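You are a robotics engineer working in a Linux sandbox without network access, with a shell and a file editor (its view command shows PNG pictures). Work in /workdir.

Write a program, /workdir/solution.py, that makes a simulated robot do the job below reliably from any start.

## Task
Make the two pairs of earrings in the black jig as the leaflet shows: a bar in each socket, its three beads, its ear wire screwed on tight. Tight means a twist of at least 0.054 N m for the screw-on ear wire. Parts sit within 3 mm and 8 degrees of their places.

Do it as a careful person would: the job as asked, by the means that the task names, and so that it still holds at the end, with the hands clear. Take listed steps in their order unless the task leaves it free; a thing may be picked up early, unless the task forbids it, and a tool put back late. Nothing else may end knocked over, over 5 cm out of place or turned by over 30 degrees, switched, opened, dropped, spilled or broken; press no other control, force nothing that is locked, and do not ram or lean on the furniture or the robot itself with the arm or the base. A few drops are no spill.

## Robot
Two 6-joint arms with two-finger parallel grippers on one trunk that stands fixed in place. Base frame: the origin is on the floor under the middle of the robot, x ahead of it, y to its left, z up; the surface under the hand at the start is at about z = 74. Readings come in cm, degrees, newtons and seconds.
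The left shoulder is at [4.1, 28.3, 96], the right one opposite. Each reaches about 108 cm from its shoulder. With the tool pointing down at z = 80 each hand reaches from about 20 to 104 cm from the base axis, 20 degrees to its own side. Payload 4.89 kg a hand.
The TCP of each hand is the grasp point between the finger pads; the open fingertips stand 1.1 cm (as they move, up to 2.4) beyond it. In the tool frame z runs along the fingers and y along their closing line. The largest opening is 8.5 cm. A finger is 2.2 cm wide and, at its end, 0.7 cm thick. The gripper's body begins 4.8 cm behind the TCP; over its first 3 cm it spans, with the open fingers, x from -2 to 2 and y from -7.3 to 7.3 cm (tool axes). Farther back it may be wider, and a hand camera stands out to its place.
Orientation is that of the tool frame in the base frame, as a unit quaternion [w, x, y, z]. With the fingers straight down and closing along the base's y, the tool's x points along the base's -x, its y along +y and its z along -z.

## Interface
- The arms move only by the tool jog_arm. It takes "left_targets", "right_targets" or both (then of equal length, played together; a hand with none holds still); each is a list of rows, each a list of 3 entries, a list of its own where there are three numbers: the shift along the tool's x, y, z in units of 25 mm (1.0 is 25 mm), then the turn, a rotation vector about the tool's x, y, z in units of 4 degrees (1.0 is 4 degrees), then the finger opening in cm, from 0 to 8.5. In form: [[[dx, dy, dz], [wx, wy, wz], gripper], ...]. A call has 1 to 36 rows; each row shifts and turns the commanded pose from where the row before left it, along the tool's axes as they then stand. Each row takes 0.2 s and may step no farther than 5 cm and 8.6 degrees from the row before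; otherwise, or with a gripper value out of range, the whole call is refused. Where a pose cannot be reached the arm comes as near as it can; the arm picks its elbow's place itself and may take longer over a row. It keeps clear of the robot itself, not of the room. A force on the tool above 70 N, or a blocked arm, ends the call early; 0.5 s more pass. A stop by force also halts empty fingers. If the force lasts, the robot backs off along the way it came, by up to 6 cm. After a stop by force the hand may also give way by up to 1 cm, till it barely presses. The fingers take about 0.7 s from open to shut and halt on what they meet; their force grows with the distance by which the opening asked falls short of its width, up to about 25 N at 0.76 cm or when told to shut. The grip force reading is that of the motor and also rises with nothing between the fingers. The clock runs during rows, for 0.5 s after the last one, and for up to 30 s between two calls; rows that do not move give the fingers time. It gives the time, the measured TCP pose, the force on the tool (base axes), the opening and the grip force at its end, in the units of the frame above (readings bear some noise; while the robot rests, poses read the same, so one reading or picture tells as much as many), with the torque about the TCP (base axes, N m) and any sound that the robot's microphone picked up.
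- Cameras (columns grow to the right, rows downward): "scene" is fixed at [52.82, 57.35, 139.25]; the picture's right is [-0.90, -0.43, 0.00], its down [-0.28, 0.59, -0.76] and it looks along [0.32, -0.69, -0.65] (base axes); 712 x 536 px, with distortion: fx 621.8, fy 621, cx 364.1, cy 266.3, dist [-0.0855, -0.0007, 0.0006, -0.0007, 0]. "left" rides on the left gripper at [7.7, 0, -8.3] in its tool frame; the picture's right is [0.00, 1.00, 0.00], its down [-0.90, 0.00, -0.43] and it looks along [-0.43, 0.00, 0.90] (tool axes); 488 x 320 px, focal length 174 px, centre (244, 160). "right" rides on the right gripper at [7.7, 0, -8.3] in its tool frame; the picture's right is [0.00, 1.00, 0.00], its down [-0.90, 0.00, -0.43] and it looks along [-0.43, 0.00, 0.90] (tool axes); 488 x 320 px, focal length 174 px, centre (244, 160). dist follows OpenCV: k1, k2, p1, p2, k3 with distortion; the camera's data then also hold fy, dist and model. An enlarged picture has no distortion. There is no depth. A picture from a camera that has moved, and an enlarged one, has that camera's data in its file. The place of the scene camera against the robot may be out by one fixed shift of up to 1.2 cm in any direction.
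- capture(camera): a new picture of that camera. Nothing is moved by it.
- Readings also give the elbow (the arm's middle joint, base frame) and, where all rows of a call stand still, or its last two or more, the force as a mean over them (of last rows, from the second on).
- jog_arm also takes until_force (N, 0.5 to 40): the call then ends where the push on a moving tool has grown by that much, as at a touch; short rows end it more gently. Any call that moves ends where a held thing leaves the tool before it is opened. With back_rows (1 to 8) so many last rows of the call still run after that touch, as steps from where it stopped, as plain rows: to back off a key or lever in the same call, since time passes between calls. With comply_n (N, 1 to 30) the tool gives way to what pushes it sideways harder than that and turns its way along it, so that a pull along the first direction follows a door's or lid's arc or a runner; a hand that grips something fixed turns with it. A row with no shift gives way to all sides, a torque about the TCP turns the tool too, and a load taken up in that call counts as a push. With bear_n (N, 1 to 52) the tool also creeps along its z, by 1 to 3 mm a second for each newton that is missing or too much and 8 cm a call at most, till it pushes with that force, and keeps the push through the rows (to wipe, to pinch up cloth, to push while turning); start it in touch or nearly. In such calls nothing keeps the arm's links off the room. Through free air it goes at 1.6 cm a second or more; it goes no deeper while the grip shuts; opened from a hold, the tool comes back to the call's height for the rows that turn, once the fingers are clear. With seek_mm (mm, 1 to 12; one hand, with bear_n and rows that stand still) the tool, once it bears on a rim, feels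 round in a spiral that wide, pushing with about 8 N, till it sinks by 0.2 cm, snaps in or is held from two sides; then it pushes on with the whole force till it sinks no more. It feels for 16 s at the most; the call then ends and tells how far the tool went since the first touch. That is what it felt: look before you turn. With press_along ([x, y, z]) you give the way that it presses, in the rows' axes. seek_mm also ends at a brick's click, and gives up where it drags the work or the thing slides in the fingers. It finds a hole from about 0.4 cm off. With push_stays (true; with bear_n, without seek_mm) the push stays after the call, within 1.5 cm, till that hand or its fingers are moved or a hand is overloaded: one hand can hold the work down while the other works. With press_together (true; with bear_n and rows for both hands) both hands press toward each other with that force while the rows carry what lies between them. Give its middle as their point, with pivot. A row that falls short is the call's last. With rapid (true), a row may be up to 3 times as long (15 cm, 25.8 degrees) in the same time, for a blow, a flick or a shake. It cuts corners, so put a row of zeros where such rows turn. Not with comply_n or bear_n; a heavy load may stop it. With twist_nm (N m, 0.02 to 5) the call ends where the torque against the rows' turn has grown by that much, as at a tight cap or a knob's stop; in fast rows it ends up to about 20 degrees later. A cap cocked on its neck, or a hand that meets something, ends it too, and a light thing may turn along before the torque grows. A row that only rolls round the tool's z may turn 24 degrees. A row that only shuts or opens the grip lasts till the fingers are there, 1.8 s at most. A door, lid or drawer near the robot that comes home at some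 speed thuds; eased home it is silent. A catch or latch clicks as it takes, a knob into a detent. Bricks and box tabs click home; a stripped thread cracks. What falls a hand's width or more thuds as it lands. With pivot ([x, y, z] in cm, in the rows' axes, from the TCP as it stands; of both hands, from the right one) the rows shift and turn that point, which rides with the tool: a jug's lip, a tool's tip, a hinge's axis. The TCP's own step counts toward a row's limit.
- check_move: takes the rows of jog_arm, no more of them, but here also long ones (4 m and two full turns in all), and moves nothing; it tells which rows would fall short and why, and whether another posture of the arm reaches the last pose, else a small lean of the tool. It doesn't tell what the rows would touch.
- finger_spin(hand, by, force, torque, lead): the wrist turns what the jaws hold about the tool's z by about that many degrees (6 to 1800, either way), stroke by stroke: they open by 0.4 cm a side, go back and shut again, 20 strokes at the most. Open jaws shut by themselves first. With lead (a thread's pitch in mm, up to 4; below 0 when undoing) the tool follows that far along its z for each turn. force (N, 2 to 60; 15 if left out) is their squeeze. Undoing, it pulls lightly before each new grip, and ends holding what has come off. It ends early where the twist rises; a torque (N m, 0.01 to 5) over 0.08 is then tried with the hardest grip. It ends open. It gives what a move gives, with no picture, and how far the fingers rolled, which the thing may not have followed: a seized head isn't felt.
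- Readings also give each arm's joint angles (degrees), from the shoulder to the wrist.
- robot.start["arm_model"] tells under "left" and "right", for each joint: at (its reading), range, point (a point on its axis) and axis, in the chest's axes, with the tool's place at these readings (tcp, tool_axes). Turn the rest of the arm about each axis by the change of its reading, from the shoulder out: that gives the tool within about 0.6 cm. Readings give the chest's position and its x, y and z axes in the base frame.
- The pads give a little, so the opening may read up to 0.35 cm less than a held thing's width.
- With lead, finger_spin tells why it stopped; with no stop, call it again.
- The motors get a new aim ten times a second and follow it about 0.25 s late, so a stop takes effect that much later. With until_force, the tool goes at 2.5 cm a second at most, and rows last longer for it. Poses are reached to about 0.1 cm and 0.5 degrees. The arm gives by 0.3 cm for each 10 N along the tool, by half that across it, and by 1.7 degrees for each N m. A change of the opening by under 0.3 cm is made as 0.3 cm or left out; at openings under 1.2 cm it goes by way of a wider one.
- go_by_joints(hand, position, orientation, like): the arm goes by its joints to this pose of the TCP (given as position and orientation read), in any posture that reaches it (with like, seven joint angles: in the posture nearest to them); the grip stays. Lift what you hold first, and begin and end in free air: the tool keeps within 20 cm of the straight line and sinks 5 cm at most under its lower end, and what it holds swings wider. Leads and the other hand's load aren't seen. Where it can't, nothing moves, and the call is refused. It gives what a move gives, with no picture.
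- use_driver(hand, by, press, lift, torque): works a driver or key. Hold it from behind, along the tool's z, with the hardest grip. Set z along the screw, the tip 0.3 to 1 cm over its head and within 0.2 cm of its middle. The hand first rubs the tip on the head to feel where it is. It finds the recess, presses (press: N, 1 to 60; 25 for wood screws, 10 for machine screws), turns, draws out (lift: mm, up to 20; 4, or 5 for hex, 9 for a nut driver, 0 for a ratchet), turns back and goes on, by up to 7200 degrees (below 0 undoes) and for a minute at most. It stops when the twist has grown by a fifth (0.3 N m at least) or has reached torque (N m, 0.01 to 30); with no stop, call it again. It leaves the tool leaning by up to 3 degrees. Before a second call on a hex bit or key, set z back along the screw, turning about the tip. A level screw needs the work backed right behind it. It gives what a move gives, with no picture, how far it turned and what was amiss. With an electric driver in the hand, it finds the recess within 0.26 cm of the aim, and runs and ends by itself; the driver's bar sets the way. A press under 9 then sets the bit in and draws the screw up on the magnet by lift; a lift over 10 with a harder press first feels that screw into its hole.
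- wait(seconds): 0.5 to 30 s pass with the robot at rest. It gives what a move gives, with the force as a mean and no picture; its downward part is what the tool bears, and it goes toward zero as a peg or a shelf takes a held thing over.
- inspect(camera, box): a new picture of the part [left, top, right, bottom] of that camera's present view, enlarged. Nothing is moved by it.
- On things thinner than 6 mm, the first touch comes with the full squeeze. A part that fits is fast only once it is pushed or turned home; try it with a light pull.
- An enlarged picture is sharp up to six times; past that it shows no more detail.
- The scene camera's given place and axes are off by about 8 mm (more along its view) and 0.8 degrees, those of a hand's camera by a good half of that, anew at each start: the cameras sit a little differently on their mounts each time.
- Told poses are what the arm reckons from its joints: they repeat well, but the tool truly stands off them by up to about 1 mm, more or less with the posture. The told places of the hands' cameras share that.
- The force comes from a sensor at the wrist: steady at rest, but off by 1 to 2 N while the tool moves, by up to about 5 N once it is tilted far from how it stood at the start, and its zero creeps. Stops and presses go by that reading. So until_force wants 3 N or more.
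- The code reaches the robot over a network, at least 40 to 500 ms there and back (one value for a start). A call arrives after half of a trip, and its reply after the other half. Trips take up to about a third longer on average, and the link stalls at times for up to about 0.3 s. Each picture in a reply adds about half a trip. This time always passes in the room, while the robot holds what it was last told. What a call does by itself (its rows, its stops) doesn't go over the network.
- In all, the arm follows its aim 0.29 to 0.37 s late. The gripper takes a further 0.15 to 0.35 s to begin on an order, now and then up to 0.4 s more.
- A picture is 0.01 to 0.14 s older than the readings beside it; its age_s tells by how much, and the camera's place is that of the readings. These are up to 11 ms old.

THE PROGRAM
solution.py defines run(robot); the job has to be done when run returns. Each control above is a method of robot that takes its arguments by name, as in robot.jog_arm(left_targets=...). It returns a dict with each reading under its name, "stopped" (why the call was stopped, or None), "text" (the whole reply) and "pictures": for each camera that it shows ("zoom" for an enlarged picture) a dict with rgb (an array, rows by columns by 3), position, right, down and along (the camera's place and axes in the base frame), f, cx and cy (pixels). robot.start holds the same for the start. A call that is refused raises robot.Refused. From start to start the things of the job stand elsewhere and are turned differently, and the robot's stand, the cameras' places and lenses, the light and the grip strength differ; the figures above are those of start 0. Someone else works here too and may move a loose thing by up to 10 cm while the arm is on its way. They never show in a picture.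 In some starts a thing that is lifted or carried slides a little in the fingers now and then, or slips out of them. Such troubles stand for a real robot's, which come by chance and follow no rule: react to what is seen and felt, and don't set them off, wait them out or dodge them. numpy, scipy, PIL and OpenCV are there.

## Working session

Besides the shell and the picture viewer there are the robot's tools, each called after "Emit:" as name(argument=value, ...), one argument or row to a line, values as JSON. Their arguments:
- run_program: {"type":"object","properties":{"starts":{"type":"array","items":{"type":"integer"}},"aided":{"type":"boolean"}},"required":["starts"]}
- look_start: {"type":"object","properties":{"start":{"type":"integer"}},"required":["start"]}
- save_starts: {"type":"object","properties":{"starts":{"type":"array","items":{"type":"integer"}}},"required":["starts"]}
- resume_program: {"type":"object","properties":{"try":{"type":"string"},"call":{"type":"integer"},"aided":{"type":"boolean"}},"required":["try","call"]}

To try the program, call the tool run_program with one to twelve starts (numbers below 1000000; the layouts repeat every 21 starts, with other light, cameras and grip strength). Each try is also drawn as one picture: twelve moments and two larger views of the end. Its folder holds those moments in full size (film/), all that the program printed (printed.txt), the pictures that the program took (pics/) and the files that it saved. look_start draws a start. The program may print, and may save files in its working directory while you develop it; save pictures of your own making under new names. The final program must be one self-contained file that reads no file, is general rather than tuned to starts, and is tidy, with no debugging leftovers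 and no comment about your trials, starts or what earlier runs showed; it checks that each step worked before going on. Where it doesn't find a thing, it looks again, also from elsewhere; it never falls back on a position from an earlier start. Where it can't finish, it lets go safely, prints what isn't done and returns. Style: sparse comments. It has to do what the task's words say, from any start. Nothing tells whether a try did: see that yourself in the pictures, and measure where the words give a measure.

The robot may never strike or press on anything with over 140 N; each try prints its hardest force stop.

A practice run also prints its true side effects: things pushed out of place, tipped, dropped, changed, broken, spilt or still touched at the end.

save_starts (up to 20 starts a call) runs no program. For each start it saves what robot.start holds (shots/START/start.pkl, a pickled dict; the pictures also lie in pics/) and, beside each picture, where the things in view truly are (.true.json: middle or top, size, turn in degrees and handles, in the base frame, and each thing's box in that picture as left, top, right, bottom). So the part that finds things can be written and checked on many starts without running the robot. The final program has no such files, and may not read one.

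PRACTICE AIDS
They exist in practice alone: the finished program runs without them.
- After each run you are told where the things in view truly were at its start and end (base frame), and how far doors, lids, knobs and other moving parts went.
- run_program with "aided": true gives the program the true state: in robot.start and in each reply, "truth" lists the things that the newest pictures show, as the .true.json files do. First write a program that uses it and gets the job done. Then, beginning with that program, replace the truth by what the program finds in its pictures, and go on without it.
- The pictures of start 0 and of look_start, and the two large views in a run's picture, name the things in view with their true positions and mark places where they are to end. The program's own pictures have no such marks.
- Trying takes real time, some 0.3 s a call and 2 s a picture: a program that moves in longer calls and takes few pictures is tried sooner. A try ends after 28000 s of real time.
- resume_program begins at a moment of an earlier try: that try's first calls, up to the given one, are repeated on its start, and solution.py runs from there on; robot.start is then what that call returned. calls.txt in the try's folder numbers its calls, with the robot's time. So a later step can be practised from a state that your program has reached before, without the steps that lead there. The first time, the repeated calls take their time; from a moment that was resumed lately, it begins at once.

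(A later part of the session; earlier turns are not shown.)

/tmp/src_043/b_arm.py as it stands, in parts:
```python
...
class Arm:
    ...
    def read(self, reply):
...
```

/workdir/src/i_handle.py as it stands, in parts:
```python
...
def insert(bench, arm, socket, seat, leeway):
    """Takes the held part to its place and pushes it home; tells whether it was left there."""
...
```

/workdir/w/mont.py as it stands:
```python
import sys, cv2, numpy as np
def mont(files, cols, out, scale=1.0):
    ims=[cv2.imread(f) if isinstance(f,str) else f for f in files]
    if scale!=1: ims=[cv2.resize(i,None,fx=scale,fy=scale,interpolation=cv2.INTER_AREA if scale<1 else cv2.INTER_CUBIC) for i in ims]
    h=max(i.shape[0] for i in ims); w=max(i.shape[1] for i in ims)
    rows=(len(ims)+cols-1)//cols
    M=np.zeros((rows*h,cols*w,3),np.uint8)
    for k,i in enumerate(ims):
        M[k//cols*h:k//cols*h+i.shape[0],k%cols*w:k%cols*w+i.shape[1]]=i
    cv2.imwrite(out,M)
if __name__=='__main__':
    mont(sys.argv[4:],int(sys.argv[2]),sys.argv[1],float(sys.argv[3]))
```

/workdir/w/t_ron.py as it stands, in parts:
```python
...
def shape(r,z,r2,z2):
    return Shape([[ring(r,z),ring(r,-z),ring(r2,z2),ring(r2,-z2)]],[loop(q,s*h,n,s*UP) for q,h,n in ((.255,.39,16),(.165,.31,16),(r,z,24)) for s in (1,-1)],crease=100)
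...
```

Emit:
run_program(
  starts=[95,97,98,100,101,102,103,104,105,106,107,108],
)

```text
start 95: the program ran to its end; ended at 1382 s after 778 calls; force stops 0; side effects: none; picture: runs/051_start95/film.png
truly, at the start (base frame, cm): earring bar middle [89.7, 8.3, 77.6], turned -90.0 degrees; chunky pink bicone middle [62.5, 2.7, 74.7], turned -108.0 degrees; silver rondelle middle [68.5, -14.7, 75.2], turned -177.0 degrees; chunky pink bicone middle [84.9, 9.7, 75.6], turned 168.0 degrees; earring bar middle [89.7, 12.9, 77.6], turned -90.0 degrees; chunky pink bicone middle [77.9, -15.1, 75.6], turned -56.0 degrees; silver rondelle middle [69.9, -20.8, 75.2], turned 89.0 degrees; chunky pink bicone middle [69.9, 10.8, 75.6], turned -165.0 degrees; earring bar middle [89.7, -18.7, 77.6], turned -90.0 degrees; chunky purple bicone middle [70.3, -4.4, 75.6], turned 28.0 degrees; silver rondelle middle [71.6, -23.7, 75.2], turned 59.0 degrees; chunky teal bicone middle [65.3, -7.9, 74.8], turned 152.0 degrees; earring bar middle [89.7, -23.3, 77.6], turned -90.0 degrees; chunky purple bicone middle [72.1, -34.2, 74.8], turned -59.0 degrees; silver rondelle middle [71.0, 2.3, 75.2], turned 13.0 degrees; chunky teal bicone middle [83.7, -30.1, 75.6], turned 141.0 degrees
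truly, at the end (base frame, cm): earring bar middle [84.2, -3.0, 78.8], turned -95.0 degrees; chunky pink bicone middle [84.2, 1.4, 80.3], turned -177.0 degrees; silver rondelle middle [84.2, -3.0, 79.1], turned -161.0 degrees; chunky pink bicone middle [84.2, 1.3, 77.9], turned -152.0 degrees; earring bar middle [84.2, 1.4, 78.8], turned -91.0 degrees; chunky pink bicone middle [84.2, -3.0, 80.3], turned -44.0 degrees; silver rondelle middle [84.2, -7.4, 79.1], turned 123.0 degrees; chunky pink bicone middle [84.2, -3.0, 77.9], turned 161.0 degrees; earring bar middle [84.2, -7.4, 78.8], turned -95.0 degrees; chunky purple bicone middle [84.2, -7.4, 77.9], turned 72.0 degrees; silver rondelle middle [84.2, -11.8, 79.1], turned 78.0 degrees; chunky teal bicone middle [84.2, -11.8, 80.3], turned 163.0 degrees; earring bar middle [84.2, -11.8, 78.8], turned -95.0 degrees; chunky purple bicone middle [84.2, -11.8, 77.9], turned 72.0 degrees; silver rondelle middle [84.2, 1.4, 79.1], turned -12.0 degrees; chunky teal bicone middle [84.2, -7.4, 80.3], turned 91.0 degrees

start 97: the program ran to its end; ended at 1728 s after 919 calls; force stops 0; side effects: none; picture: runs/051_start97/film.png
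truly, at the start (base frame, cm): earring bar middle [89.7, 13.3, 77.6], turned -90.0 degrees; chunky pink bicone middle [70.3, 2.9, 75.6], turned 139.0 degrees; silver rondelle middle [65.4, -13.4, 74.4], turned 165.0 degrees; chunky pink bicone middle [93.8, 28.5, 74.8], turned 163.0 degrees; earring bar middle [89.7, 17.9, 77.6], turned -90.0 degrees; chunky pink bicone middle [69.8, 17.9, 75.6], turned 144.0 degrees; silver rondelle middle [72.2, -10.6, 75.2], turned 58.0 degrees; chunky pink bicone middle [73.4, 21.1, 75.6], turned 37.0 degrees; earring bar middle [89.7, -13.7, 77.6], turned -90.0 degrees; chunky purple bicone middle [70.4, -17.1, 75.6], turned -151.0 degrees; silver rondelle middle [84.4, -17.5, 75.2], turned 67.0 degrees; chunky teal bicone middle [62.7, 14.3, 74.7], turned -161.0 degrees; earring bar middle [89.7, -18.3, 77.6], turned -90.0 degrees; chunky purple bicone middle [71.4, -22.8, 75.6], turned -91.0 degrees; silver rondelle middle [81.5, -15.3, 75.2], turned 25.0 degrees; chunky teal bicone middle [89.1, -34.1, 74.8], turned 15.0 degrees
truly, at the end (base frame, cm): earring bar middle [84.2, 2.0, 78.8], turned -94.0 degrees; chunky pink bicone middle [84.1, 2.0, 77.9], turned 116.0 degrees; silver rondelle middle [84.2, -6.8, 79.1], turned -178.0 degrees; chunky pink bicone middle [84.2, 6.3, 77.9], turned -155.0 degrees; earring bar middle [84.2, 6.4, 78.8], turned -153.0 degrees; chunky pink bicone middle [84.2, 2.0, 80.3], turned 139.0 degrees; silver rondelle middle [84.2, 6.4, 79.1], turned 75.0 degrees; chunky pink bicone middle [84.2, 6.4, 80.3], turned 1.0 degrees; earring bar middle [84.2, -2.4, 78.8], turned -94.0 degrees; chunky purple bicone middle [84.2, -2.4, 77.9], turned -108.0 degrees; silver rondelle middle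 [84.1, -2.4, 79.1], turned 166.0 degrees; chunky teal bicone middle [84.2, -6.8, 80.3], turned 63.0 degrees; earring bar middle [84.2, -6.8, 78.8], turned -33.0 degrees; chunky purple bicone middle [84.2, -6.8, 77.9], turned -64.0 degrees; silver rondelle middle [84.2, 2.0, 79.1], turned 34.0 degrees; chunky teal bicone middle [84.2, -2.4, 80.3], turned 47.0 degrees

start 98: the program ran to its end; ended at 1423 s after 808 calls; force stops 0; side effects: none; picture: runs/051_start98/film.png
truly, at the start (base frame, cm): earring bar middle [89.7, 13.3, 77.6], turned -90.0 degrees; chunky pink bicone middle [72.6, 28.6, 74.8], turned 98.0 degrees; silver rondelle middle [76.6, -10.7, 75.2], turned -25.0 degrees; chunky pink bicone middle [84.1, 12.5, 75.6], turned 58.0 degrees; earring bar middle [89.7, 17.9, 77.6], turned -90.0 degrees; chunky pink bicone middle [71.6, 6.7, 75.6], turned 8.0 degrees; silver rondelle middle [70.7, 10.7, 75.2], turned 118.0 degrees; chunky pink bicone middle [78.5, 8.8, 75.6], turned -161.0 degrees; earring bar middle [89.7, -13.7, 77.6], turned -90.0 degrees; chunky purple bicone middle [69.2, -9.4, 75.6], turned -124.0 degrees; silver rondelle middle [70.1, -4.8, 75.2], turned 111.0 degrees; chunky teal bicone middle [62.5, 0.2, 74.8], turned -5.0 degrees; earring bar middle [89.7, -18.3, 77.6], turned -90.0 degrees; chunky purple bicone middle [72.4, -23.7, 75.6], turned 3.0 degrees; silver rondelle middle [65.4, -15.9, 74.4], turned 0.0 degrees; chunky teal bicone middle [72.6, -32.5, 74.7], turned 162.0 degrees
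truly, at the end (base frame, cm): earring bar middle [84.2, 2.0, 78.8], turned -94.0 degrees; chunky pink bicone middle [84.2, 6.4, 77.9], turned -17.0 degrees; silver rondelle middle [84.2, -2.5, 79.1], turned -7.0 degrees; chunky pink bicone middle [84.2, 2.0, 77.9], turned 116.0 degrees; earring bar middle [84.2, 6.4, 78.8], turned -90.0 degrees; chunky pink bicone middle [84.2, 2.0, 80.3], turned 1.0 degrees; silver rondelle middle [84.2, 6.4, 79.1], turned 117.0 degrees; chunky pink bicone middle [84.2, 6.4, 80.3], turned -174.0 degrees; earring bar middle [84.2, -2.4, 78.8], turned -92.0 degrees; chunky purple bicone middle [84.2, -2.5, 77.9], turned -62.0 degrees; silver rondelle middle [84.2, 2.0, 79.1], turned 119.0 degrees; chunky teal bicone middle [84.3, -2.4, 80.3], turned 6.0 degrees; earring bar middle [84.2, -6.8, 78.8], turned -90.0 degrees; chunky purple bicone middle [84.1, -6.8, 77.9], turned 24.0 degrees; silver rondelle middle [84.2, -6.8, 79.1], turned 15.0 degrees; chunky teal bicone middle [84.1, -6.8, 80.3], turned 90.0 degrees

start 100: the program ran to its end; ended at 1442 s after 807 calls; force stops 0; side effects: none; picture: runs/051_start100/film.png
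truly, at the start (base frame, cm): earring bar middle [89.7, 13.3, 77.6], turned -90.0 degrees; chunky pink bicone middle [71.7, -7.0, 75.6], turned -109.0 degrees; silver rondelle middle [69.5, 8.0, 75.2], turned 25.0 degrees; chunky pink bicone middle [80.9, 23.8, 75.6], turned 180.0 degrees; earring bar middle [89.7, 17.9, 77.6], turned -90.0 degrees; chunky pink bicone middle [69.2, 24.0, 75.6], turned -116.0 degrees; silver rondelle middle [65.2, -13.5, 74.4], turned -159.0 degrees; chunky pink bicone middle [73.7, 28.7, 74.8], turned -54.0 degrees; earring bar middle [89.7, -13.7, 77.6], turned -90.0 degrees; chunky purple bicone middle [76.0, -14.5, 75.6], turned -134.0 degrees; silver rondelle middle [94.2, -28.1, 74.4], turned -159.0 degrees; chunky teal bicone middle [68.8, 12.7, 75.6], turned 162.0 degrees; earring bar middle [89.7, -18.3, 77.6], turned -90.0 degrees; chunky purple bicone middle [84.8, -34.0, 74.8], turned -34.0 degrees; silver rondelle middle [64.6, 14.4, 74.4], turned 83.0 degrees; chunky teal bicone middle [83.3, -21.5, 75.6], turned -135.0 degrees
truly, at the end (base frame, cm): earring bar middle [84.2, 2.0, 78.8], turned -94.0 degrees; chunky pink bicone middle [84.1, 2.1, 77.9], turned -64.0 degrees; chunky pink bicone middle [84.3, 6.3, 77.9], turned 71.0 degrees; earring bar middle [84.2, 6.3, 78.8], turned -89.0 degrees; chunky pink bicone middle [84.2, 2.0, 80.3], turned -131.0 degrees; silver rondelle middle [84.1, -2.4, 79.1], turned -122.0 degrees; chunky pink bicone middle [84.2, 6.3, 80.3], turned 4.0 degrees; earring bar middle [84.2, -2.4, 78.8], turned -91.0 degrees; chunky purple bicone middle [84.1, -2.5, 77.9], turned -59.0 degrees; silver rondelle middle [84.2, -6.8, 79.1], turned -49.0 degrees; chunky teal bicone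 middle [84.2, -6.8, 80.3], turned -176.0 degrees; earring bar middle [84.2, -6.8, 78.8], turned -93.0 degrees; chunky purple bicone middle [84.2, -6.8, 77.9], turned 27.0 degrees; chunky teal bicone middle [84.1, -2.4, 80.3], turned -27.0 degrees; screw-on ear wire middle [84.3, 6.1, 82.6], turned 119.0 degrees; screw-on ear wire middle [84.4, 1.7, 82.6], turned 126.0 degrees

start 101: the program ran to its end; ended at 1408 s after 785 calls; force stops 0; side effects: none; picture: runs/051_start101/film.png
truly, at the start (base frame, cm): earring bar middle [89.7, 13.3, 77.6], turned -90.0 degrees; chunky pink bicone middle [62.6, 15.4, 74.7], turned -89.0 degrees; silver rondelle middle [80.2, 21.3, 75.2], turned 161.0 degrees; chunky pink bicone middle [68.0, -0.9, 75.6], turned 70.0 degrees; earring bar middle [89.7, 17.9, 77.6], turned -90.0 degrees; chunky pink bicone middle [77.8, 25.5, 75.6], turned 158.0 degrees; silver rondelle middle [74.2, 8.8, 75.2], turned 66.0 degrees; chunky pink bicone middle [70.5, 10.8, 75.6], turned 7.0 degrees; earring bar middle [89.7, -13.7, 77.6], turned -90.0 degrees; chunky purple bicone middle [93.0, -28.9, 74.8], turned 111.0 degrees; silver rondelle middle [65.3, -14.1, 74.4], turned -91.0 degrees; chunky teal bicone middle [73.7, -17.6, 75.6], turned 44.0 degrees; earring bar middle [89.7, -18.3, 77.6], turned -90.0 degrees; chunky purple bicone middle [85.5, -31.7, 74.8], turned 122.0 degrees; silver rondelle middle [69.0, -18.0, 75.2], turned 174.0 degrees; chunky teal bicone middle [80.1, -33.4, 74.8], turned -160.0 degrees
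truly, at the end (base frame, cm): earring bar middle [84.2, 2.0, 78.8], turned -93.0 degrees; chunky pink bicone middle [84.2, 6.4, 80.3], turned -162.0 degrees; silver rondelle middle [84.2, 6.4, 79.1], turned -147.0 degrees; chunky pink bicone middle [84.2, 2.0, 80.3], turned 95.0 degrees; earring bar middle [84.2, 6.4, 78.8], turned -92.0 degrees; chunky pink bicone middle [84.2, 2.0, 77.9], turned 72.0 degrees; silver rondelle middle [84.2, 2.0, 79.1], turned 46.0 degrees; chunky pink bicone middle [84.2, 6.4, 77.9], turned -16.0 degrees; earring bar middle [84.2, -2.5, 78.8], turned -90.0 degrees; chunky purple bicone middle [84.1, -2.5, 77.9], turned 72.0 degrees; silver rondelle middle [84.1, -6.9, 79.1], turned -69.0 degrees; chunky teal bicone middle [84.1, -2.5, 80.3], turned 95.0 degrees; earring bar middle [84.1, -6.8, 78.8], turned -92.0 degrees; chunky purple bicone middle [84.1, -6.9, 77.9], turned 163.0 degrees; silver rondelle middle [84.1, -2.5, 79.1], turned -170.0 degrees; chunky teal bicone middle [84.1, -6.9, 80.3], turned -128.0 degrees

start 102: the program ran to its end; ended at 1622 s after 815 calls; force stops 0; side effects: none; picture: runs/051_start102/film.png
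truly, at the start (base frame, cm): earring bar middle [89.7, 8.3, 77.6], turned -90.0 degrees; chunky pink bicone middle [80.6, -18.8, 75.6], turned -3.0 degrees; silver rondelle middle [75.4, 18.7, 75.2], turned 128.0 degrees; chunky pink bicone middle [68.3, 0.0, 75.6], turned 28.0 degrees; earring bar middle [89.7, 12.9, 77.6], turned -90.0 degrees; chunky pink bicone middle [68.7, 5.6, 75.6], turned -166.0 degrees; silver rondelle middle [71.9, 22.7, 74.4], turned 111.0 degrees; chunky pink bicone middle [65.4, 10.8, 74.8], turned -40.0 degrees; earring bar middle [89.7, -18.7, 77.6], turned -90.0 degrees; chunky purple bicone middle [70.6, -15.1, 75.6], turned 41.0 degrees; silver rondelle middle [71.0, -7.2, 75.2], turned -125.0 degrees; chunky teal bicone middle [75.6, 5.0, 75.6], turned -75.0 degrees; earring bar middle [89.7, -23.3, 77.6], turned -90.0 degrees; chunky purple bicone middle [88.6, -37.8, 74.8], turned -6.0 degrees; silver rondelle middle [70.3, -22.0, 75.2], turned -87.0 degrees; chunky teal bicone middle [75.4, -27.2, 75.6], turned -40.0 degrees
truly, at the end (base frame, cm): earring bar middle [84.2, -3.0, 78.8], turned -95.0 degrees; chunky pink bicone middle [84.2, -3.0, 80.3], turned 3.0 degrees; silver rondelle middle [84.3, 1.4, 79.1], turned -164.0 degrees; chunky pink bicone middle [84.2, 1.4, 80.3], turned 50.0 degrees; earring bar middle [84.2, 1.4, 78.8], turned -90.0 degrees; chunky pink bicone middle [84.2, -3.0, 77.9], turned 116.0 degrees; silver rondelle middle [84.2, -11.7, 79.1], turned -139.0 degrees; chunky pink bicone middle [84.3, 1.3, 77.9], turned -63.0 degrees; earring bar middle [84.2, -7.4, 78.8], turned -93.0 degrees; chunky purple bicone middle [84.2, -7.3, 77.9], turned 71.0 degrees; silver rondelle middle [84.2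, -2.9, 79.1], turned -144.0 degrees; chunky teal bicone middle [84.2, -11.8, 80.3], turned -100.0 degrees; earring bar middle [84.2, -11.8, 78.8], turned -92.0 degrees; chunky purple bicone middle [84.2, -11.8, 77.9], turned 26.0 degrees; silver rondelle middle [84.2, -7.3, 79.1], turned -54.0 degrees; chunky teal bicone middle [84.2, -7.3, 80.3], turned 2.0 degrees

start 103: the program ran to its end; ended at 1770 s after 795 calls; force stops 0; side effects: none; picture: runs/051_start103/film.png
truly, at the start (base frame, cm): earring bar middle [89.7, 3.3, 77.6], turned -90.0 degrees; chunky pink bicone middle [85.6, -23.7, 75.6], turned -94.0 degrees; silver rondelle middle [65.4, -12.4, 74.4], turned 149.0 degrees; chunky pink bicone middle [68.4, -19.6, 75.6], turned -43.0 degrees; earring bar middle [89.7, 7.9, 77.6], turned -90.0 degrees; chunky pink bicone middle [83.6, 3.0, 75.6], turned -43.0 degrees; silver rondelle middle [85.6, 7.2, 75.2], turned 134.0 degrees; chunky pink bicone middle [68.9, 8.6, 75.6], turned -178.0 degrees; earring bar middle [89.7, -23.7, 77.6], turned -90.0 degrees; chunky purple bicone middle [62.9, -34.2, 74.7], turned 137.0 degrees; silver rondelle middle [65.9, -25.1, 74.4], turned 60.0 degrees; chunky teal bicone middle [73.7, -29.7, 75.6], turned -48.0 degrees; earring bar middle [89.7, -28.3, 77.6], turned -90.0 degrees; chunky purple bicone middle [89.5, -43.9, 74.8], turned -137.0 degrees; silver rondelle middle [68.9, -2.3, 75.2], turned -18.0 degrees; chunky teal bicone middle [71.6, -34.6, 75.6], turned -56.0 degrees
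truly, at the end (base frame, cm): earring bar middle [84.2, -8.0, 78.8], turned -91.0 degrees; chunky pink bicone middle [84.2, -8.0, 80.3], turned -99.0 degrees; silver rondelle middle [84.2, -16.8, 79.1], turned 167.0 degrees; chunky pink bicone middle [84.2, -3.6, 80.3], turned 11.0 degrees; earring bar middle [84.2, -3.6, 78.8], turned -93.0 degrees; chunky pink bicone middle [84.1, -3.7, 77.9], turned -18.0 degrees; silver rondelle middle [84.2, -3.6, 79.1], turned 153.0 degrees; chunky pink bicone middle [84.3, -8.0, 77.9], turned 164.0 degrees; earring bar middle [84.2, -12.4, 78.8], turned -95.0 degrees; chunky purple bicone middle [84.1, -16.8, 77.9], turned 71.0 degrees; silver rondelle middle [84.2, -12.5, 79.1], turned 76.0 degrees; chunky teal bicone middle [84.1, -12.5, 80.3], turned -102.0 degrees; earring bar middle [84.1, -16.8, 78.8], turned -93.0 degrees; chunky purple bicone middle [84.1, -12.5, 77.9], turned -63.0 degrees; silver rondelle middle [84.2, -8.0, 79.1], turned -16.0 degrees; chunky teal bicone middle [84.1, -16.8, 80.3], turned 33.0 degrees

start 104: the program ran to its end; ended at 1625 s after 858 calls; force stops 0; side effects: none; picture: runs/051_start104/film.png
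truly, at the start (base frame, cm): earring bar middle [89.7, 13.3, 77.6], turned -90.0 degrees; chunky pink bicone middle [71.9, -4.6, 75.6], turned 167.0 degrees; silver rondelle middle [85.5, -17.2, 75.2], turned 27.0 degrees; chunky pink bicone middle [82.8, 14.1, 75.6], turned 1.0 degrees; earring bar middle [89.7, 17.9, 77.6], turned -90.0 degrees; chunky pink bicone middle [76.2, 23.7, 75.6], turned 152.0 degrees; silver rondelle middle [65.3, 12.1, 74.4], turned 4.0 degrees; chunky pink bicone middle [79.4, 28.0, 74.8], turned -119.0 degrees; earring bar middle [89.7, -13.7, 77.6], turned -90.0 degrees; chunky purple bicone middle [63.0, -3.6, 74.7], turned -22.0 degrees; silver rondelle middle [73.7, 9.5, 75.2], turned 35.0 degrees; chunky teal bicone middle [77.0, -17.5, 75.6], turned -10.0 degrees; earring bar middle [89.7, -18.3, 77.6], turned -90.0 degrees; chunky purple bicone middle [78.4, -32.9, 74.8], turned -117.0 degrees; silver rondelle middle [66.0, 2.4, 74.4], turned 36.0 degrees; chunky teal bicone middle [75.6, -25.3, 75.6], turned 25.0 degrees
truly, at the end (base frame, cm): earring bar middle [84.2, 2.1, 78.8], turned -90.0 degrees; chunky pink bicone middle [84.1, 2.1, 80.3], turned -173.0 degrees; silver rondelle middle [84.2, -2.3, 79.1], turned -11.0 degrees; chunky pink bicone middle [84.1, 2.1, 77.9], turned -16.0 degrees; chunky pink bicone middle [84.2, 6.4, 77.9], turned 29.0 degrees; silver rondelle middle [84.1, -6.7, 79.1], turned 28.0 degrees; chunky pink bicone middle [84.2, 6.4, 80.3], turned -129.0 degrees; earring bar middle [84.2, -2.3, 78.8], turned -90.0 degrees; chunky purple bicone middle [84.2, -2.3, 77.9], turned -155.0 degrees; chunky teal bicone middle [84.2, -2.3, 80.3], turned -4.0 degrees; earring bar middle [84.1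, -6.8, 78.8], turned -91.0 degrees; chunky purple bicone middle [84.1, -6.7, 77.9], turned -61.0 degrees; chunky teal bicone middle [84.1, -6.7, 80.3], turned -38.0 degrees; screw-on ear wire middle [84.4, 6.2, 82.6], turned 119.0 degrees; screw-on ear wire middle [84.4, 1.8, 82.6], turned 133.0 degrees; screw-on ear wire middle [84.4, -2.5, 82.6], turned 145.0 degrees

start 105: the program ran to its end; ended at 1575 s after 758 calls; force stops 0; side effects: none; picture: runs/051_start105/film.png
truly, at the start (base frame, cm): earring bar middle [89.7, 13.3, 77.6], turned -90.0 degrees; chunky pink bicone middle [71.5, -14.4, 75.6], turned -132.0 degrees; silver rondelle middle [68.8, 4.6, 75.2], turned 131.0 degrees; chunky pink bicone middle [67.9, 8.2, 75.6], turned -91.0 degrees; earring bar middle [89.7, 17.9, 77.6], turned -90.0 degrees; chunky pink bicone middle [71.1, 22.3, 75.6], turned -90.0 degrees; silver rondelle middle [71.1, -9.6, 75.2], turned -53.0 degrees; chunky pink bicone middle [77.5, 25.6, 75.6], turned 67.0 degrees; earring bar middle [89.7, -13.7, 77.6], turned -90.0 degrees; chunky purple bicone middle [76.1, -18.1, 75.6], turned -170.0 degrees; silver rondelle middle [68.5, -3.5, 75.2], turned -107.0 degrees; chunky teal bicone middle [78.8, -18.6, 75.6], turned -8.0 degrees; earring bar middle [89.7, -18.3, 77.6], turned -90.0 degrees; chunky purple bicone middle [74.8, -24.0, 75.6], turned 104.0 degrees; silver rondelle middle [77.0, -11.0, 75.2], turned 98.0 degrees; chunky teal bicone middle [78.5, -25.9, 75.6], turned 82.0 degrees
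truly, at the end (base frame, cm): earring bar middle [84.2, 2.0, 78.8], turned -94.0 degrees; chunky pink bicone middle [84.2, 2.1, 80.3], turned -134.0 degrees; silver rondelle middle [84.2, 6.4, 79.1], turned 130.0 degrees; chunky pink bicone middle [84.2, 2.0, 77.9], turned -109.0 degrees; earring bar middle [84.2, 6.4, 78.8], turned -94.0 degrees; chunky pink bicone middle [84.2, 6.4, 80.3], turned -87.0 degrees; silver rondelle middle [84.2, -6.8, 79.1], turned 38.0 degrees; chunky pink bicone middle [84.2, 6.4, 77.9], turned -64.0 degrees; earring bar middle [84.2, -2.4, 78.8], turned -90.0 degrees; chunky purple bicone middle [84.3, -2.5, 77.9], turned -106.0 degrees; silver rondelle middle [84.2, 2.1, 79.1], turned -97.0 degrees; chunky teal bicone middle [84.2, -2.4, 80.3], turned 6.0 degrees; earring bar middle [84.2, -6.8, 78.8], turned -95.0 degrees; chunky purple bicone middle [84.1, -6.8, 77.9], turned 162.0 degrees; silver rondelle middle [84.2, -2.5, 79.1], turned 93.0 degrees; chunky teal bicone middle [84.2, -6.8, 80.3], turned 89.0 degrees

start 106: the program ran to its end; ended at 1447 s after 820 calls; force stops 0; side effects: none; picture: runs/051_start106/film.png
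truly, at the start (base frame, cm): earring bar middle [89.7, 13.3, 77.6], turned -90.0 degrees; chunky pink bicone middle [82.5, 25.6, 75.6], turned -67.0 degrees; silver rondelle middle [80.8, 15.3, 75.2], turned 168.0 degrees; chunky pink bicone middle [75.8, 8.9, 75.6], turned 162.0 degrees; earring bar middle [89.7, 17.9, 77.6], turned -90.0 degrees; chunky pink bicone middle [68.4, 11.3, 75.6], turned -66.0 degrees; silver rondelle middle [92.1, 28.7, 74.4], turned 95.0 degrees; chunky pink bicone middle [69.4, 23.2, 75.6], turned -105.0 degrees; earring bar middle [89.7, -13.7, 77.6], turned -90.0 degrees; chunky purple bicone middle [70.8, -11.5, 75.6], turned -95.0 degrees; silver rondelle middle [65.5, -5.7, 74.4], turned -31.0 degrees; chunky teal bicone middle [65.4, 0.5, 74.8], turned 106.0 degrees; earring bar middle [89.7, -18.3, 77.6], turned -90.0 degrees; chunky purple bicone middle [78.5, -21.5, 75.6], turned -166.0 degrees; chunky teal bicone middle [84.1, -33.7, 74.8], turned 103.0 degrees; screw-on ear wire middle [68.7, 18.4, 75.3], turned -165.0 degrees
truly, at the end (base frame, cm): earring bar middle [84.2, 2.0, 78.8], turned -90.0 degrees; chunky pink bicone middle [84.2, 6.3, 77.9], turned 161.0 degrees; silver rondelle middle [84.2, 1.9, 79.1], turned -131.0 degrees; chunky pink bicone middle [84.2, 1.9, 77.9], turned 117.0 degrees; earring bar middle [84.2, 6.4, 78.8], turned -93.0 degrees; chunky pink bicone middle [84.2, 1.9, 80.3], turned -84.0 degrees; silver rondelle middle [84.2, 6.3, 79.1], turned -8.0 degrees; chunky pink bicone middle [84.2, 6.4, 80.3], turned -118.0 degrees; earring bar middle [84.2, -2.4, 78.8], turned -92.0 degrees; chunky purple bicone middle [84.1, -2.3, 77.9], turned -62.0 degrees; silver rondelle middle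 [84.2, -2.4, 79.1], turned -8.0 degrees; chunky teal bicone middle [84.2, -2.3, 80.3], turned 110.0 degrees; earring bar middle [84.2, -6.8, 78.8], turned -94.0 degrees; chunky purple bicone middle [84.2, -6.7, 77.9], turned -64.0 degrees; silver rondelle middle [84.2, -6.7, 79.1], turned -109.0 degrees; chunky teal bicone middle [84.2, -6.7, 80.3], turned 139.0 degrees

start 107: the program ran to its end; ended at 1568 s after 819 calls; force stops 0; side effects: none; picture: runs/051_start107/film.png
truly, at the start (base frame, cm): earring bar middle [89.7, 13.3, 77.6], turned -90.0 degrees; chunky pink bicone middle [74.4, -13.8, 75.7], turned -157.0 degrees; silver rondelle middle [76.5, 23.8, 75.2], turned 71.0 degrees; chunky pink bicone middle [72.4, 23.7, 75.6], turned -6.0 degrees; earring bar middle [89.7, 17.9, 77.6], turned -90.0 degrees; chunky pink bicone middle [83.5, 14.5, 75.6], turned 142.0 degrees; silver rondelle middle [68.9, 16.9, 75.2], turned 171.0 degrees; chunky pink bicone middle [77.9, 16.9, 75.6], turned 96.0 degrees; earring bar middle [89.7, -13.7, 77.6], turned -90.0 degrees; chunky purple bicone middle [83.2, -17.5, 75.6], turned 14.0 degrees; silver rondelle middle [68.2, -17.0, 75.2], turned 144.0 degrees; chunky teal bicone middle [69.8, -25.7, 75.6], turned 59.0 degrees; earring bar middle [89.7, -18.3, 77.6], turned -90.0 degrees; chunky purple bicone middle [81.8, -33.5, 74.8], turned 38.0 degrees; silver rondelle middle [65.3, -3.7, 74.4], turned 120.0 degrees; chunky teal bicone middle [90.6, -30.9, 74.8], turned 60.0 degrees
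truly, at the end (base frame, cm): earring bar middle [84.2, 2.0, 78.8], turned -94.0 degrees; chunky pink bicone middle [84.1, 2.0, 80.3], turned 45.0 degrees; silver rondelle middle [84.2, 6.4, 79.1], turned 151.0 degrees; chunky pink bicone middle [84.2, 6.4, 80.3], turned 52.0 degrees; earring bar middle [84.2, 6.4, 78.8], turned -93.0 degrees; chunky pink bicone middle [84.1, 1.9, 77.9], turned 162.0 degrees; silver rondelle middle [84.1, 1.9, 79.1], turned 147.0 degrees; chunky pink bicone middle [84.1, 6.3, 77.9], turned 28.0 degrees; earring bar middle [84.2, -2.4, 78.8], turned -90.0 degrees; chunky purple bicone middle [84.2, -2.3, 77.9], turned 163.0 degrees; silver rondelle middle [84.2, -2.4, 79.1], turned -158.0 degrees; chunky teal bicone middle [84.2, -2.4, 80.3], turned -177.0 degrees; earring bar middle [84.2, -6.8, 78.8], turned -95.0 degrees; chunky purple bicone middle [84.2, -6.8, 77.9], turned 71.0 degrees; silver rondelle middle [84.2, -6.8, 79.1], turned 142.0 degrees; chunky teal bicone middle [84.2, -6.8, 80.3], turned 95.0 degrees

start 108: the program ran to its end; ended at 1756 s after 889 calls; force stops 0; side effects: none; picture: runs/051_start108/film.png
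truly, at the start (base frame, cm): earring bar middle [89.7, 8.3, 77.6], turned -90.0 degrees; chunky pink bicone middle [65.5, 6.2, 74.8], turned -173.0 degrees; silver rondelle middle [70.4, -11.7, 75.2], turned 64.0 degrees; chunky pink bicone middle [71.4, 23.6, 74.8], turned 163.0 degrees; earring bar middle [89.7, 12.9, 77.6], turned -90.0 degrees; chunky pink bicone middle [71.2, -1.3, 75.6], turned 91.0 degrees; silver rondelle middle [78.9, 14.6, 75.2], turned -147.0 degrees; chunky pink bicone middle [69.0, 2.8, 75.6], turned 79.0 degrees; earring bar middle [89.7, -18.7, 77.6], turned -90.0 degrees; chunky purple bicone middle [65.2, -2.3, 74.8], turned -175.0 degrees; silver rondelle middle [81.9, 11.5, 75.2], turned 67.0 degrees; chunky teal bicone middle [75.8, 10.1, 75.6], turned 34.0 degrees; earring bar middle [89.7, -23.3, 77.6], turned -90.0 degrees; chunky purple bicone middle [79.5, -29.1, 75.6], turned -90.0 degrees; silver rondelle middle [69.0, -16.9, 75.2], turned -76.0 degrees; chunky teal bicone middle [77.7, -34.1, 74.8], turned -116.0 degrees
truly, at the end (base frame, cm): earring bar middle [84.2, -3.1, 78.8], turned -92.0 degrees; chunky pink bicone middle [84.2, -3.1, 80.3], turned -173.0 degrees; silver rondelle middle [84.3, -7.5, 79.1], turned 89.0 degrees; chunky pink bicone middle [84.3, 1.4, 77.9], turned -153.0 degrees; earring bar middle [84.2, 1.3, 78.8], turned -95.0 degrees; chunky pink bicone middle [84.2, -3.1, 77.9], turned 71.0 degrees; silver rondelle middle [84.3, 1.4, 79.1], turned -108.0 degrees; chunky pink bicone middle [84.2, 1.3, 80.3], turned 49.0 degrees; earring bar middle [84.2, -7.5, 78.8], turned -88.0 degrees; chunky purple bicone middle [84.2, -11.9, 77.9], turned -109.0 degrees; silver rondelle middle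 [84.2, -3.1, 79.1], turned 50.0 degrees; chunky teal bicone middle [84.2, -11.9, 80.3], turned -14.0 degrees; earring bar middle [84.2, -11.9, 78.8], turned -90.0 degrees; chunky purple bicone middle [84.2, -7.5, 77.9], turned -110.0 degrees; silver rondelle middle [84.2, -11.9, 79.1], turned -57.0 degrees; chunky teal bicone middle [84.2, -7.5, 80.3], turned 2.0 degrees
```

```bash
cd /workdir && cmp solution.py final_051.py && echo same && ls runs | tail -14 && ls runs/051_start95 runs/051_start95/film && ls runs/051_start95/pics | tail -8 && cat w/fp.py
```

```text
same
050_start84
050_start89
051_start100
051_start101
051_start102
051_start103
051_start104
051_start105
051_start106
051_start107
051_start108
051_start95
051_start97
051_start98
runs/051_start95:
calls.txt
film
film.png
pics
printed.txt
solution.py

runs/051_start95/film:
00_0s.png
01_41s.png
02_77s.png
03_135s.png
04_217s.png
05_334s.png
06_466s.png
07_640s.png
08_792s.png
09_987s.png
10_1156s.png
11_1382s.png
770_zoom.json
770_zoom.png
773_zoom.json
773_zoom.png
777_zoom.json
777_zoom.png
839_zoom.json
839_zoom.png
# fp.py run_dir cols scale call,call,...   (pictures of a final-build run, by call number)
import os,sys,cv2
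sys.path.insert(0,'/workdir/w')
from mont import mont
d='/workdir/runs/'+sys.argv[1]
fs=sorted([f for f in os.listdir(d+'/pics') if f.endswith('.png') and not f.startswith('000')],key=lambda f:int(f.split('_')[0]))
pc=[int(l.split()[0]) for l in open(d+'/calls.txt') if l.split()[3] in('inspect','capture')]
m=dict(zip(pc,fs)); ims=[]
for c in map(int,sys.argv[4].split(',')):
    c=min(m,key=lambda k:abs(k-c)); im=cv2.resize(cv2.imread(d+'/pics/'+m[c]),(488,400)); cv2.putText(im,str(c),(4,22),0,.8,(0,0,255),2); ims.append(im)
mont(ims,int(sys.argv[2]),'/workdir/w/m1.png',float(sys.argv[3]))
```

```bash
cd /workdir && for d in runs/051_start*; do echo "== $d"; cat $d/printed.txt | head -8; done; cat w/mont.py
```

```text
== runs/051_start100
== runs/051_start101
== runs/051_start102
== runs/051_start103
== runs/051_start104
== runs/051_start105
== runs/051_start106
== runs/051_start107
== runs/051_start108
== runs/051_start95
== runs/051_start97
== runs/051_start98
import sys, cv2, numpy as np
def mont(files, cols, out, scale=1.0):
    ims=[cv2.imread(f) if isinstance(f,str) else f for f in files]
    if scale!=1: ims=[cv2.resize(i,None,fx=scale,fy=scale,interpolation=cv2.INTER_AREA if scale<1 else cv2.INTER_CUBIC) for i in ims]
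    h=max(i.shape[0] for i in ims); w=max(i.shape[1] for i in ims)
    rows=(len(ims)+cols-1)//cols
    M=np.zeros((rows*h,cols*w,3),np.uint8)
    for k,i in enumerate(ims):
        M[k//cols*h:k//cols*h+i.shape[0],k%cols*w:k%cols*w+i.shape[1]]=i
    cv2.imwrite(out,M)
if __name__=='__main__':
    mont(sys.argv[4:],int(sys.argv[2]),sys.argv[1],float(sys.argv[3]))
```

```bash
cd /workdir && python3 - <<'E'
import sys,os,cv2,glob
sys.path.insert(0,'w')
from mont import mont
ims=[]
for s in [95,97,98,100,101,102,103,104,105,106,107,108]:
    d=f'runs/051_start{s}'
    f=sorted(glob.glob(d+'/film/11_*'))[0]
    im=cv2.imread(f); print(s,im.shape,cv2.imread(d+'/film.png').shape, open(d+'/printed.txt').read()[:200])
E
tail -25 runs/051_start95/calls.txt | cut -c1-160
```

```text
95 (400, 640, 3) (1000, 1280, 3) 
97 (400, 640, 3) (1000, 1280, 3) 
98 (400, 640, 3) (1000, 1280, 3) 
100 (400, 640, 3) (1000, 1280, 3) 
101 (400, 640, 3) (1000, 1280, 3) 
102 (400, 640, 3) (1000, 1280, 3) 
103 (400, 640, 3) (1000, 1280, 3) 
104 (400, 640, 3) (1000, 1280, 3) 
105 (400, 640, 3) (1000, 1280, 3) 
106 (400, 640, 3) (1000, 1280, 3) 
107 (400, 640, 3) (1000, 1280, 3) 
108 (400, 640, 3) (1000, 1280, 3) 
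754 1321.3 s jog_arm
755 1324.6 s jog_arm
756 1326.1 s jog_arm
757 1336.3 s jog_arm
758 1339.8 s jog_arm
759 1341.2 s jog_arm
760 1350.3 s jog_arm
761 1351.9 s jog_arm
762 1353.4 s jog_arm
763 1355.0 s jog_arm
764 1356.5 s jog_arm
765 1358.0 s jog_arm
766 1361.2 s jog_arm
767 1364.5 s jog_arm
768 1365.9 s jog_arm
769 1367.1 s jog_arm
770 1368.7 s jog_arm
771 1370.0 s jog_arm
772 1371.2 s jog_arm
773 1372.5 s jog_arm
774 1373.8 s jog_arm
775 1375.0 s jog_arm
776 1375.0 s inspect
777 1378.6 s jog_arm
778 1382.2 s jog_arm
```

View /workdir/runs/051_start95/film.png

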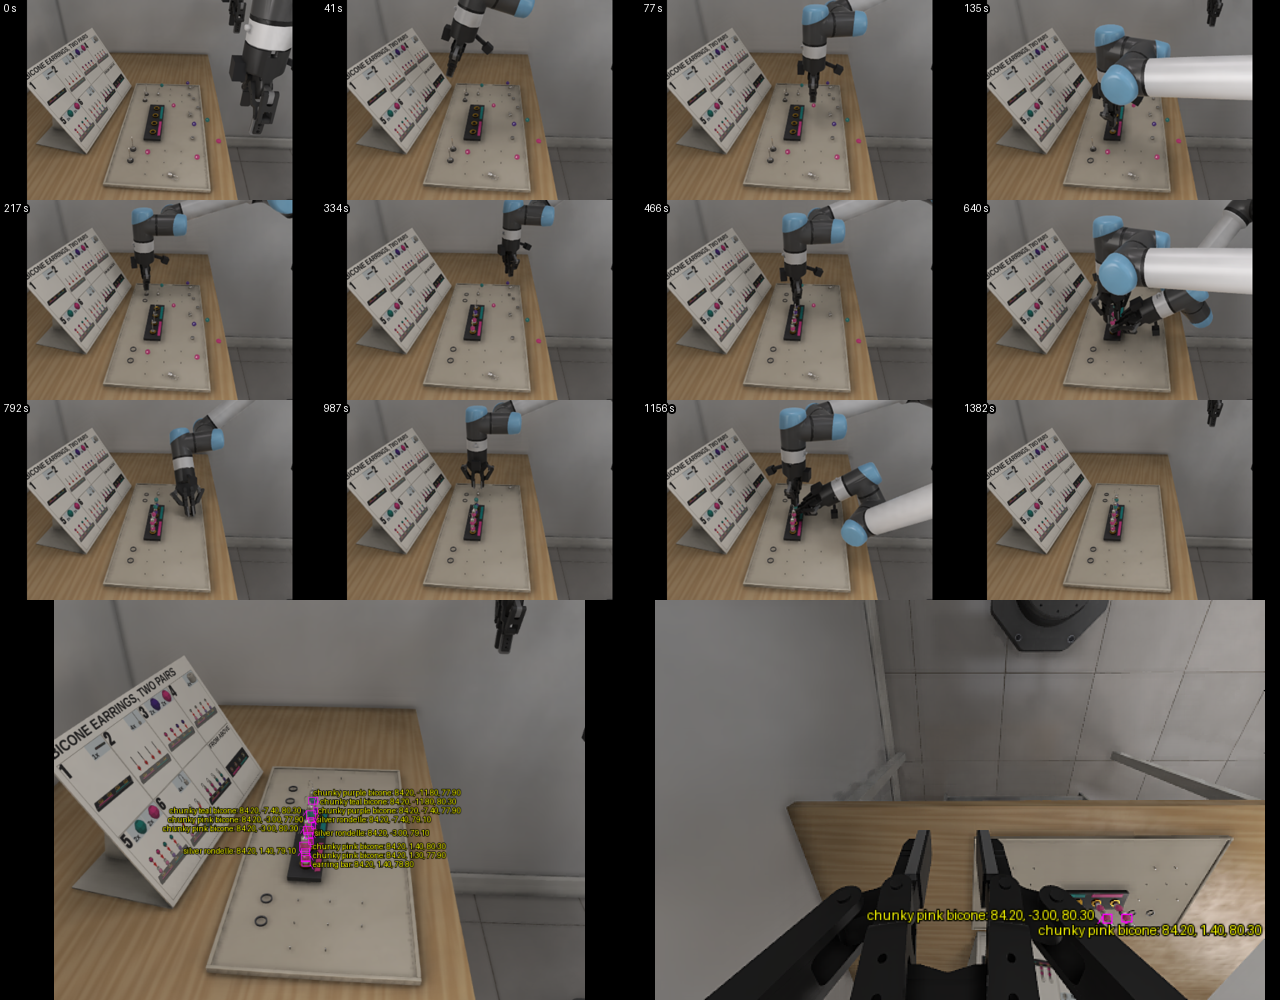

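```bash
cd /workdir && python3 - <<'E'
import sys,os,cv2,glob
sys.path.insert(0,'w')
from mont import mont
ims=[]
for s in [95,97,98,100,101,102,103,104,105,106,107,108]:
    d=f'runs/051_start{s}'
    fs=sorted([f for f in os.listdir(d+'/pics') if f.endswith('.png')],key=lambda f:int(f.split('_')[0]))
    im=cv2.imread(d+'/pics/'+fs[-1]); print(s,fs[-1],im.shape)
    im=cv2.resize(im,(488,int(488*im.shape[0]/im.shape[1])))
    cv2.putText(im,str(s),(4,22),0,.8,(0,0,255),2); ims.append(im)
mont(ims,4,'w/m1.png',1.0)
E
```

```text
95 839_zoom.png (320, 488, 3)
97 982_zoom.png (320, 488, 3)
98 869_zoom.png (320, 488, 3)
100 870_zoom.png (320, 488, 3)
101 845_zoom.png (320, 488, 3)
102 876_zoom.png (320, 488, 3)
103 859_zoom.png (320, 488, 3)
104 919_zoom.png (320, 488, 3)
105 818_zoom.png (320, 488, 3)
106 880_zoom.png (320, 488, 3)
107 881_zoom.png (320, 488, 3)
108 953_zoom.png (320, 488, 3)
```

View /workdir/w/m1.png

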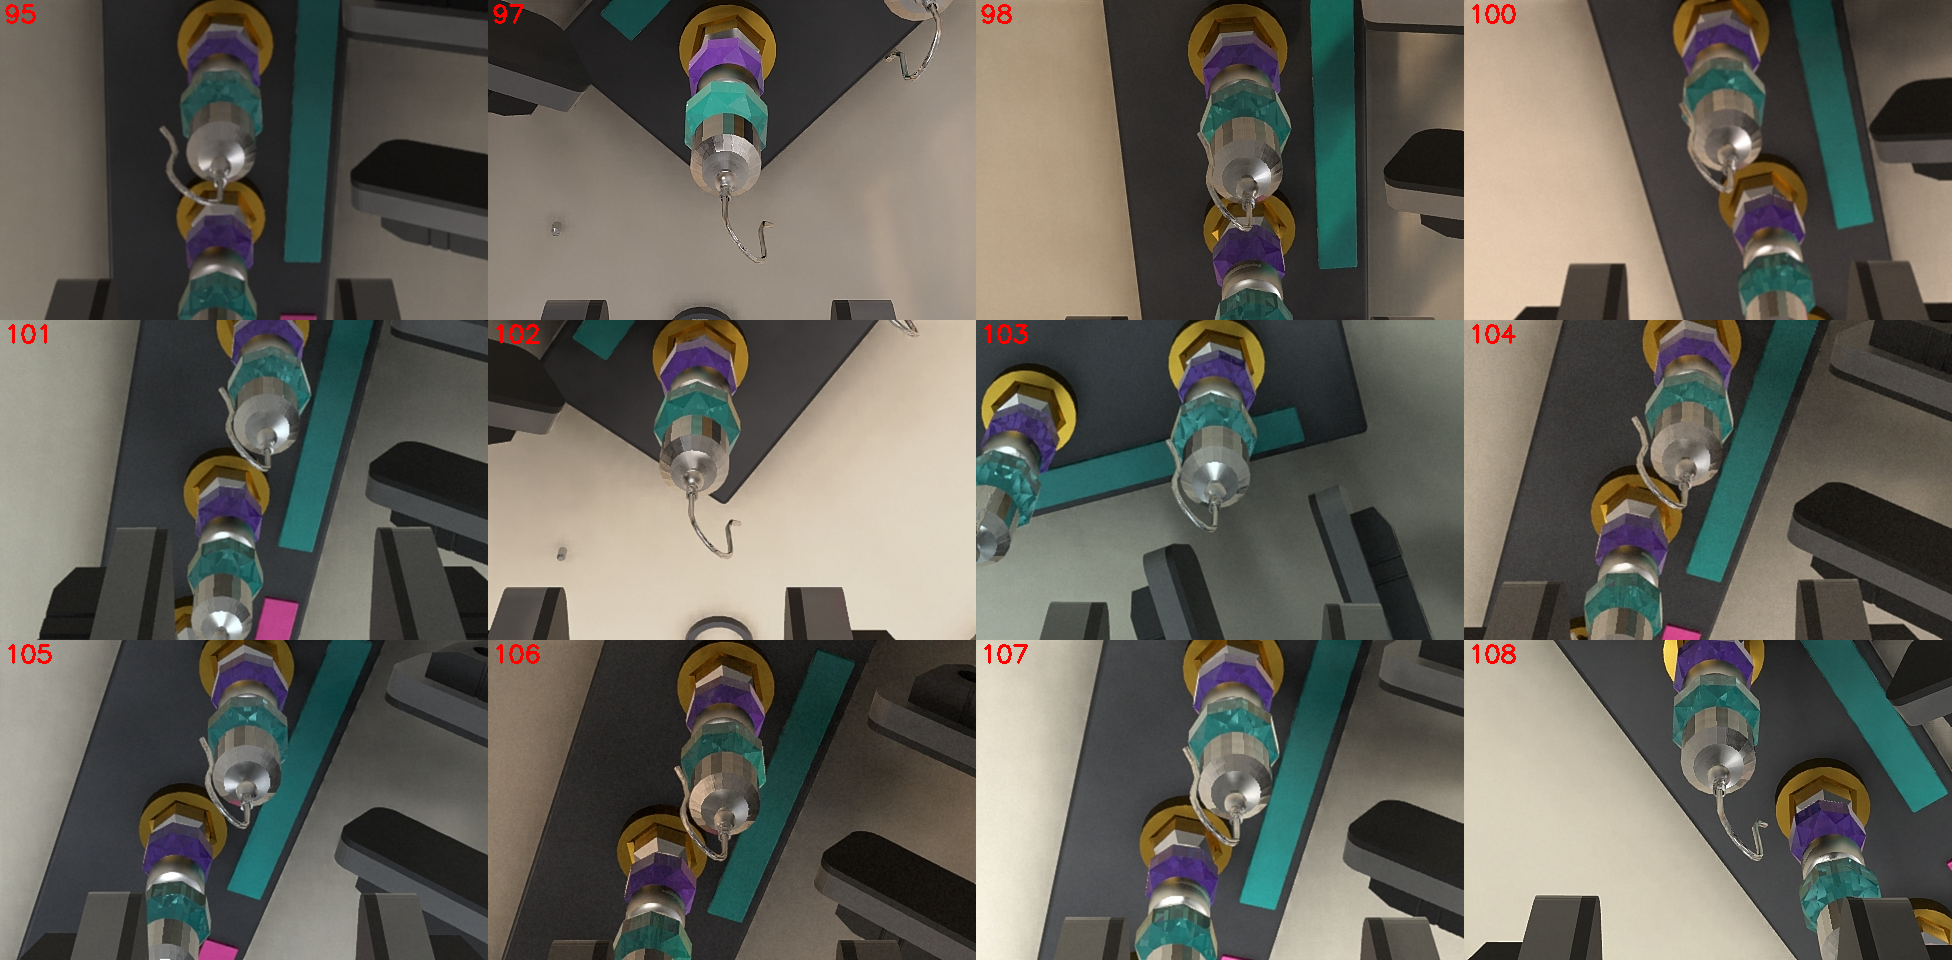

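```bash
cd /workdir && python3 - <<'E'
import sys,os,cv2,glob,numpy as np
sys.path.insert(0,'w')
from mont import mont
ims=[]
for s in [95,97,98,100,101,102,103,104,105,106,107,108]:
    d=f'runs/051_start{s}'
    f=sorted(glob.glob(d+'/film/11_*'))[0]
    im=cv2.imread(f)
    h=cv2.cvtColor(im,cv2.COLOR_BGR2HSV)
    dark=((h[...,2]<55)&(im.sum(2)>20)).astype(np.uint8); dark[:120]=0
    n,l,st,c=cv2.connectedComponentsWithStats(cv2.morphologyEx(dark,cv2.MORPH_CLOSE,np.ones((7,7))))
    pink=((h[...,0]>155)&(h[...,1]>130))
    best=max(range(1,n),key=lambda k:cv2.dilate((l==k).astype(np.uint8),np.ones((9,9)))[pink].sum()*min(st[k,4],500))
    x,y=c[best].astype(int)
    cr=im[max(0,y-85):y+65,max(0,x-75):x+75]
    cr=cv2.resize(cr,(480,480),interpolation=cv2.INTER_CUBIC)
    cv2.putText(cr,str(s),(4,22),0,.8,(0,0,255),2); ims.append(cr)
mont(ims,4,'w/m1.png',1.0)
E
```

```text
(no output)
```

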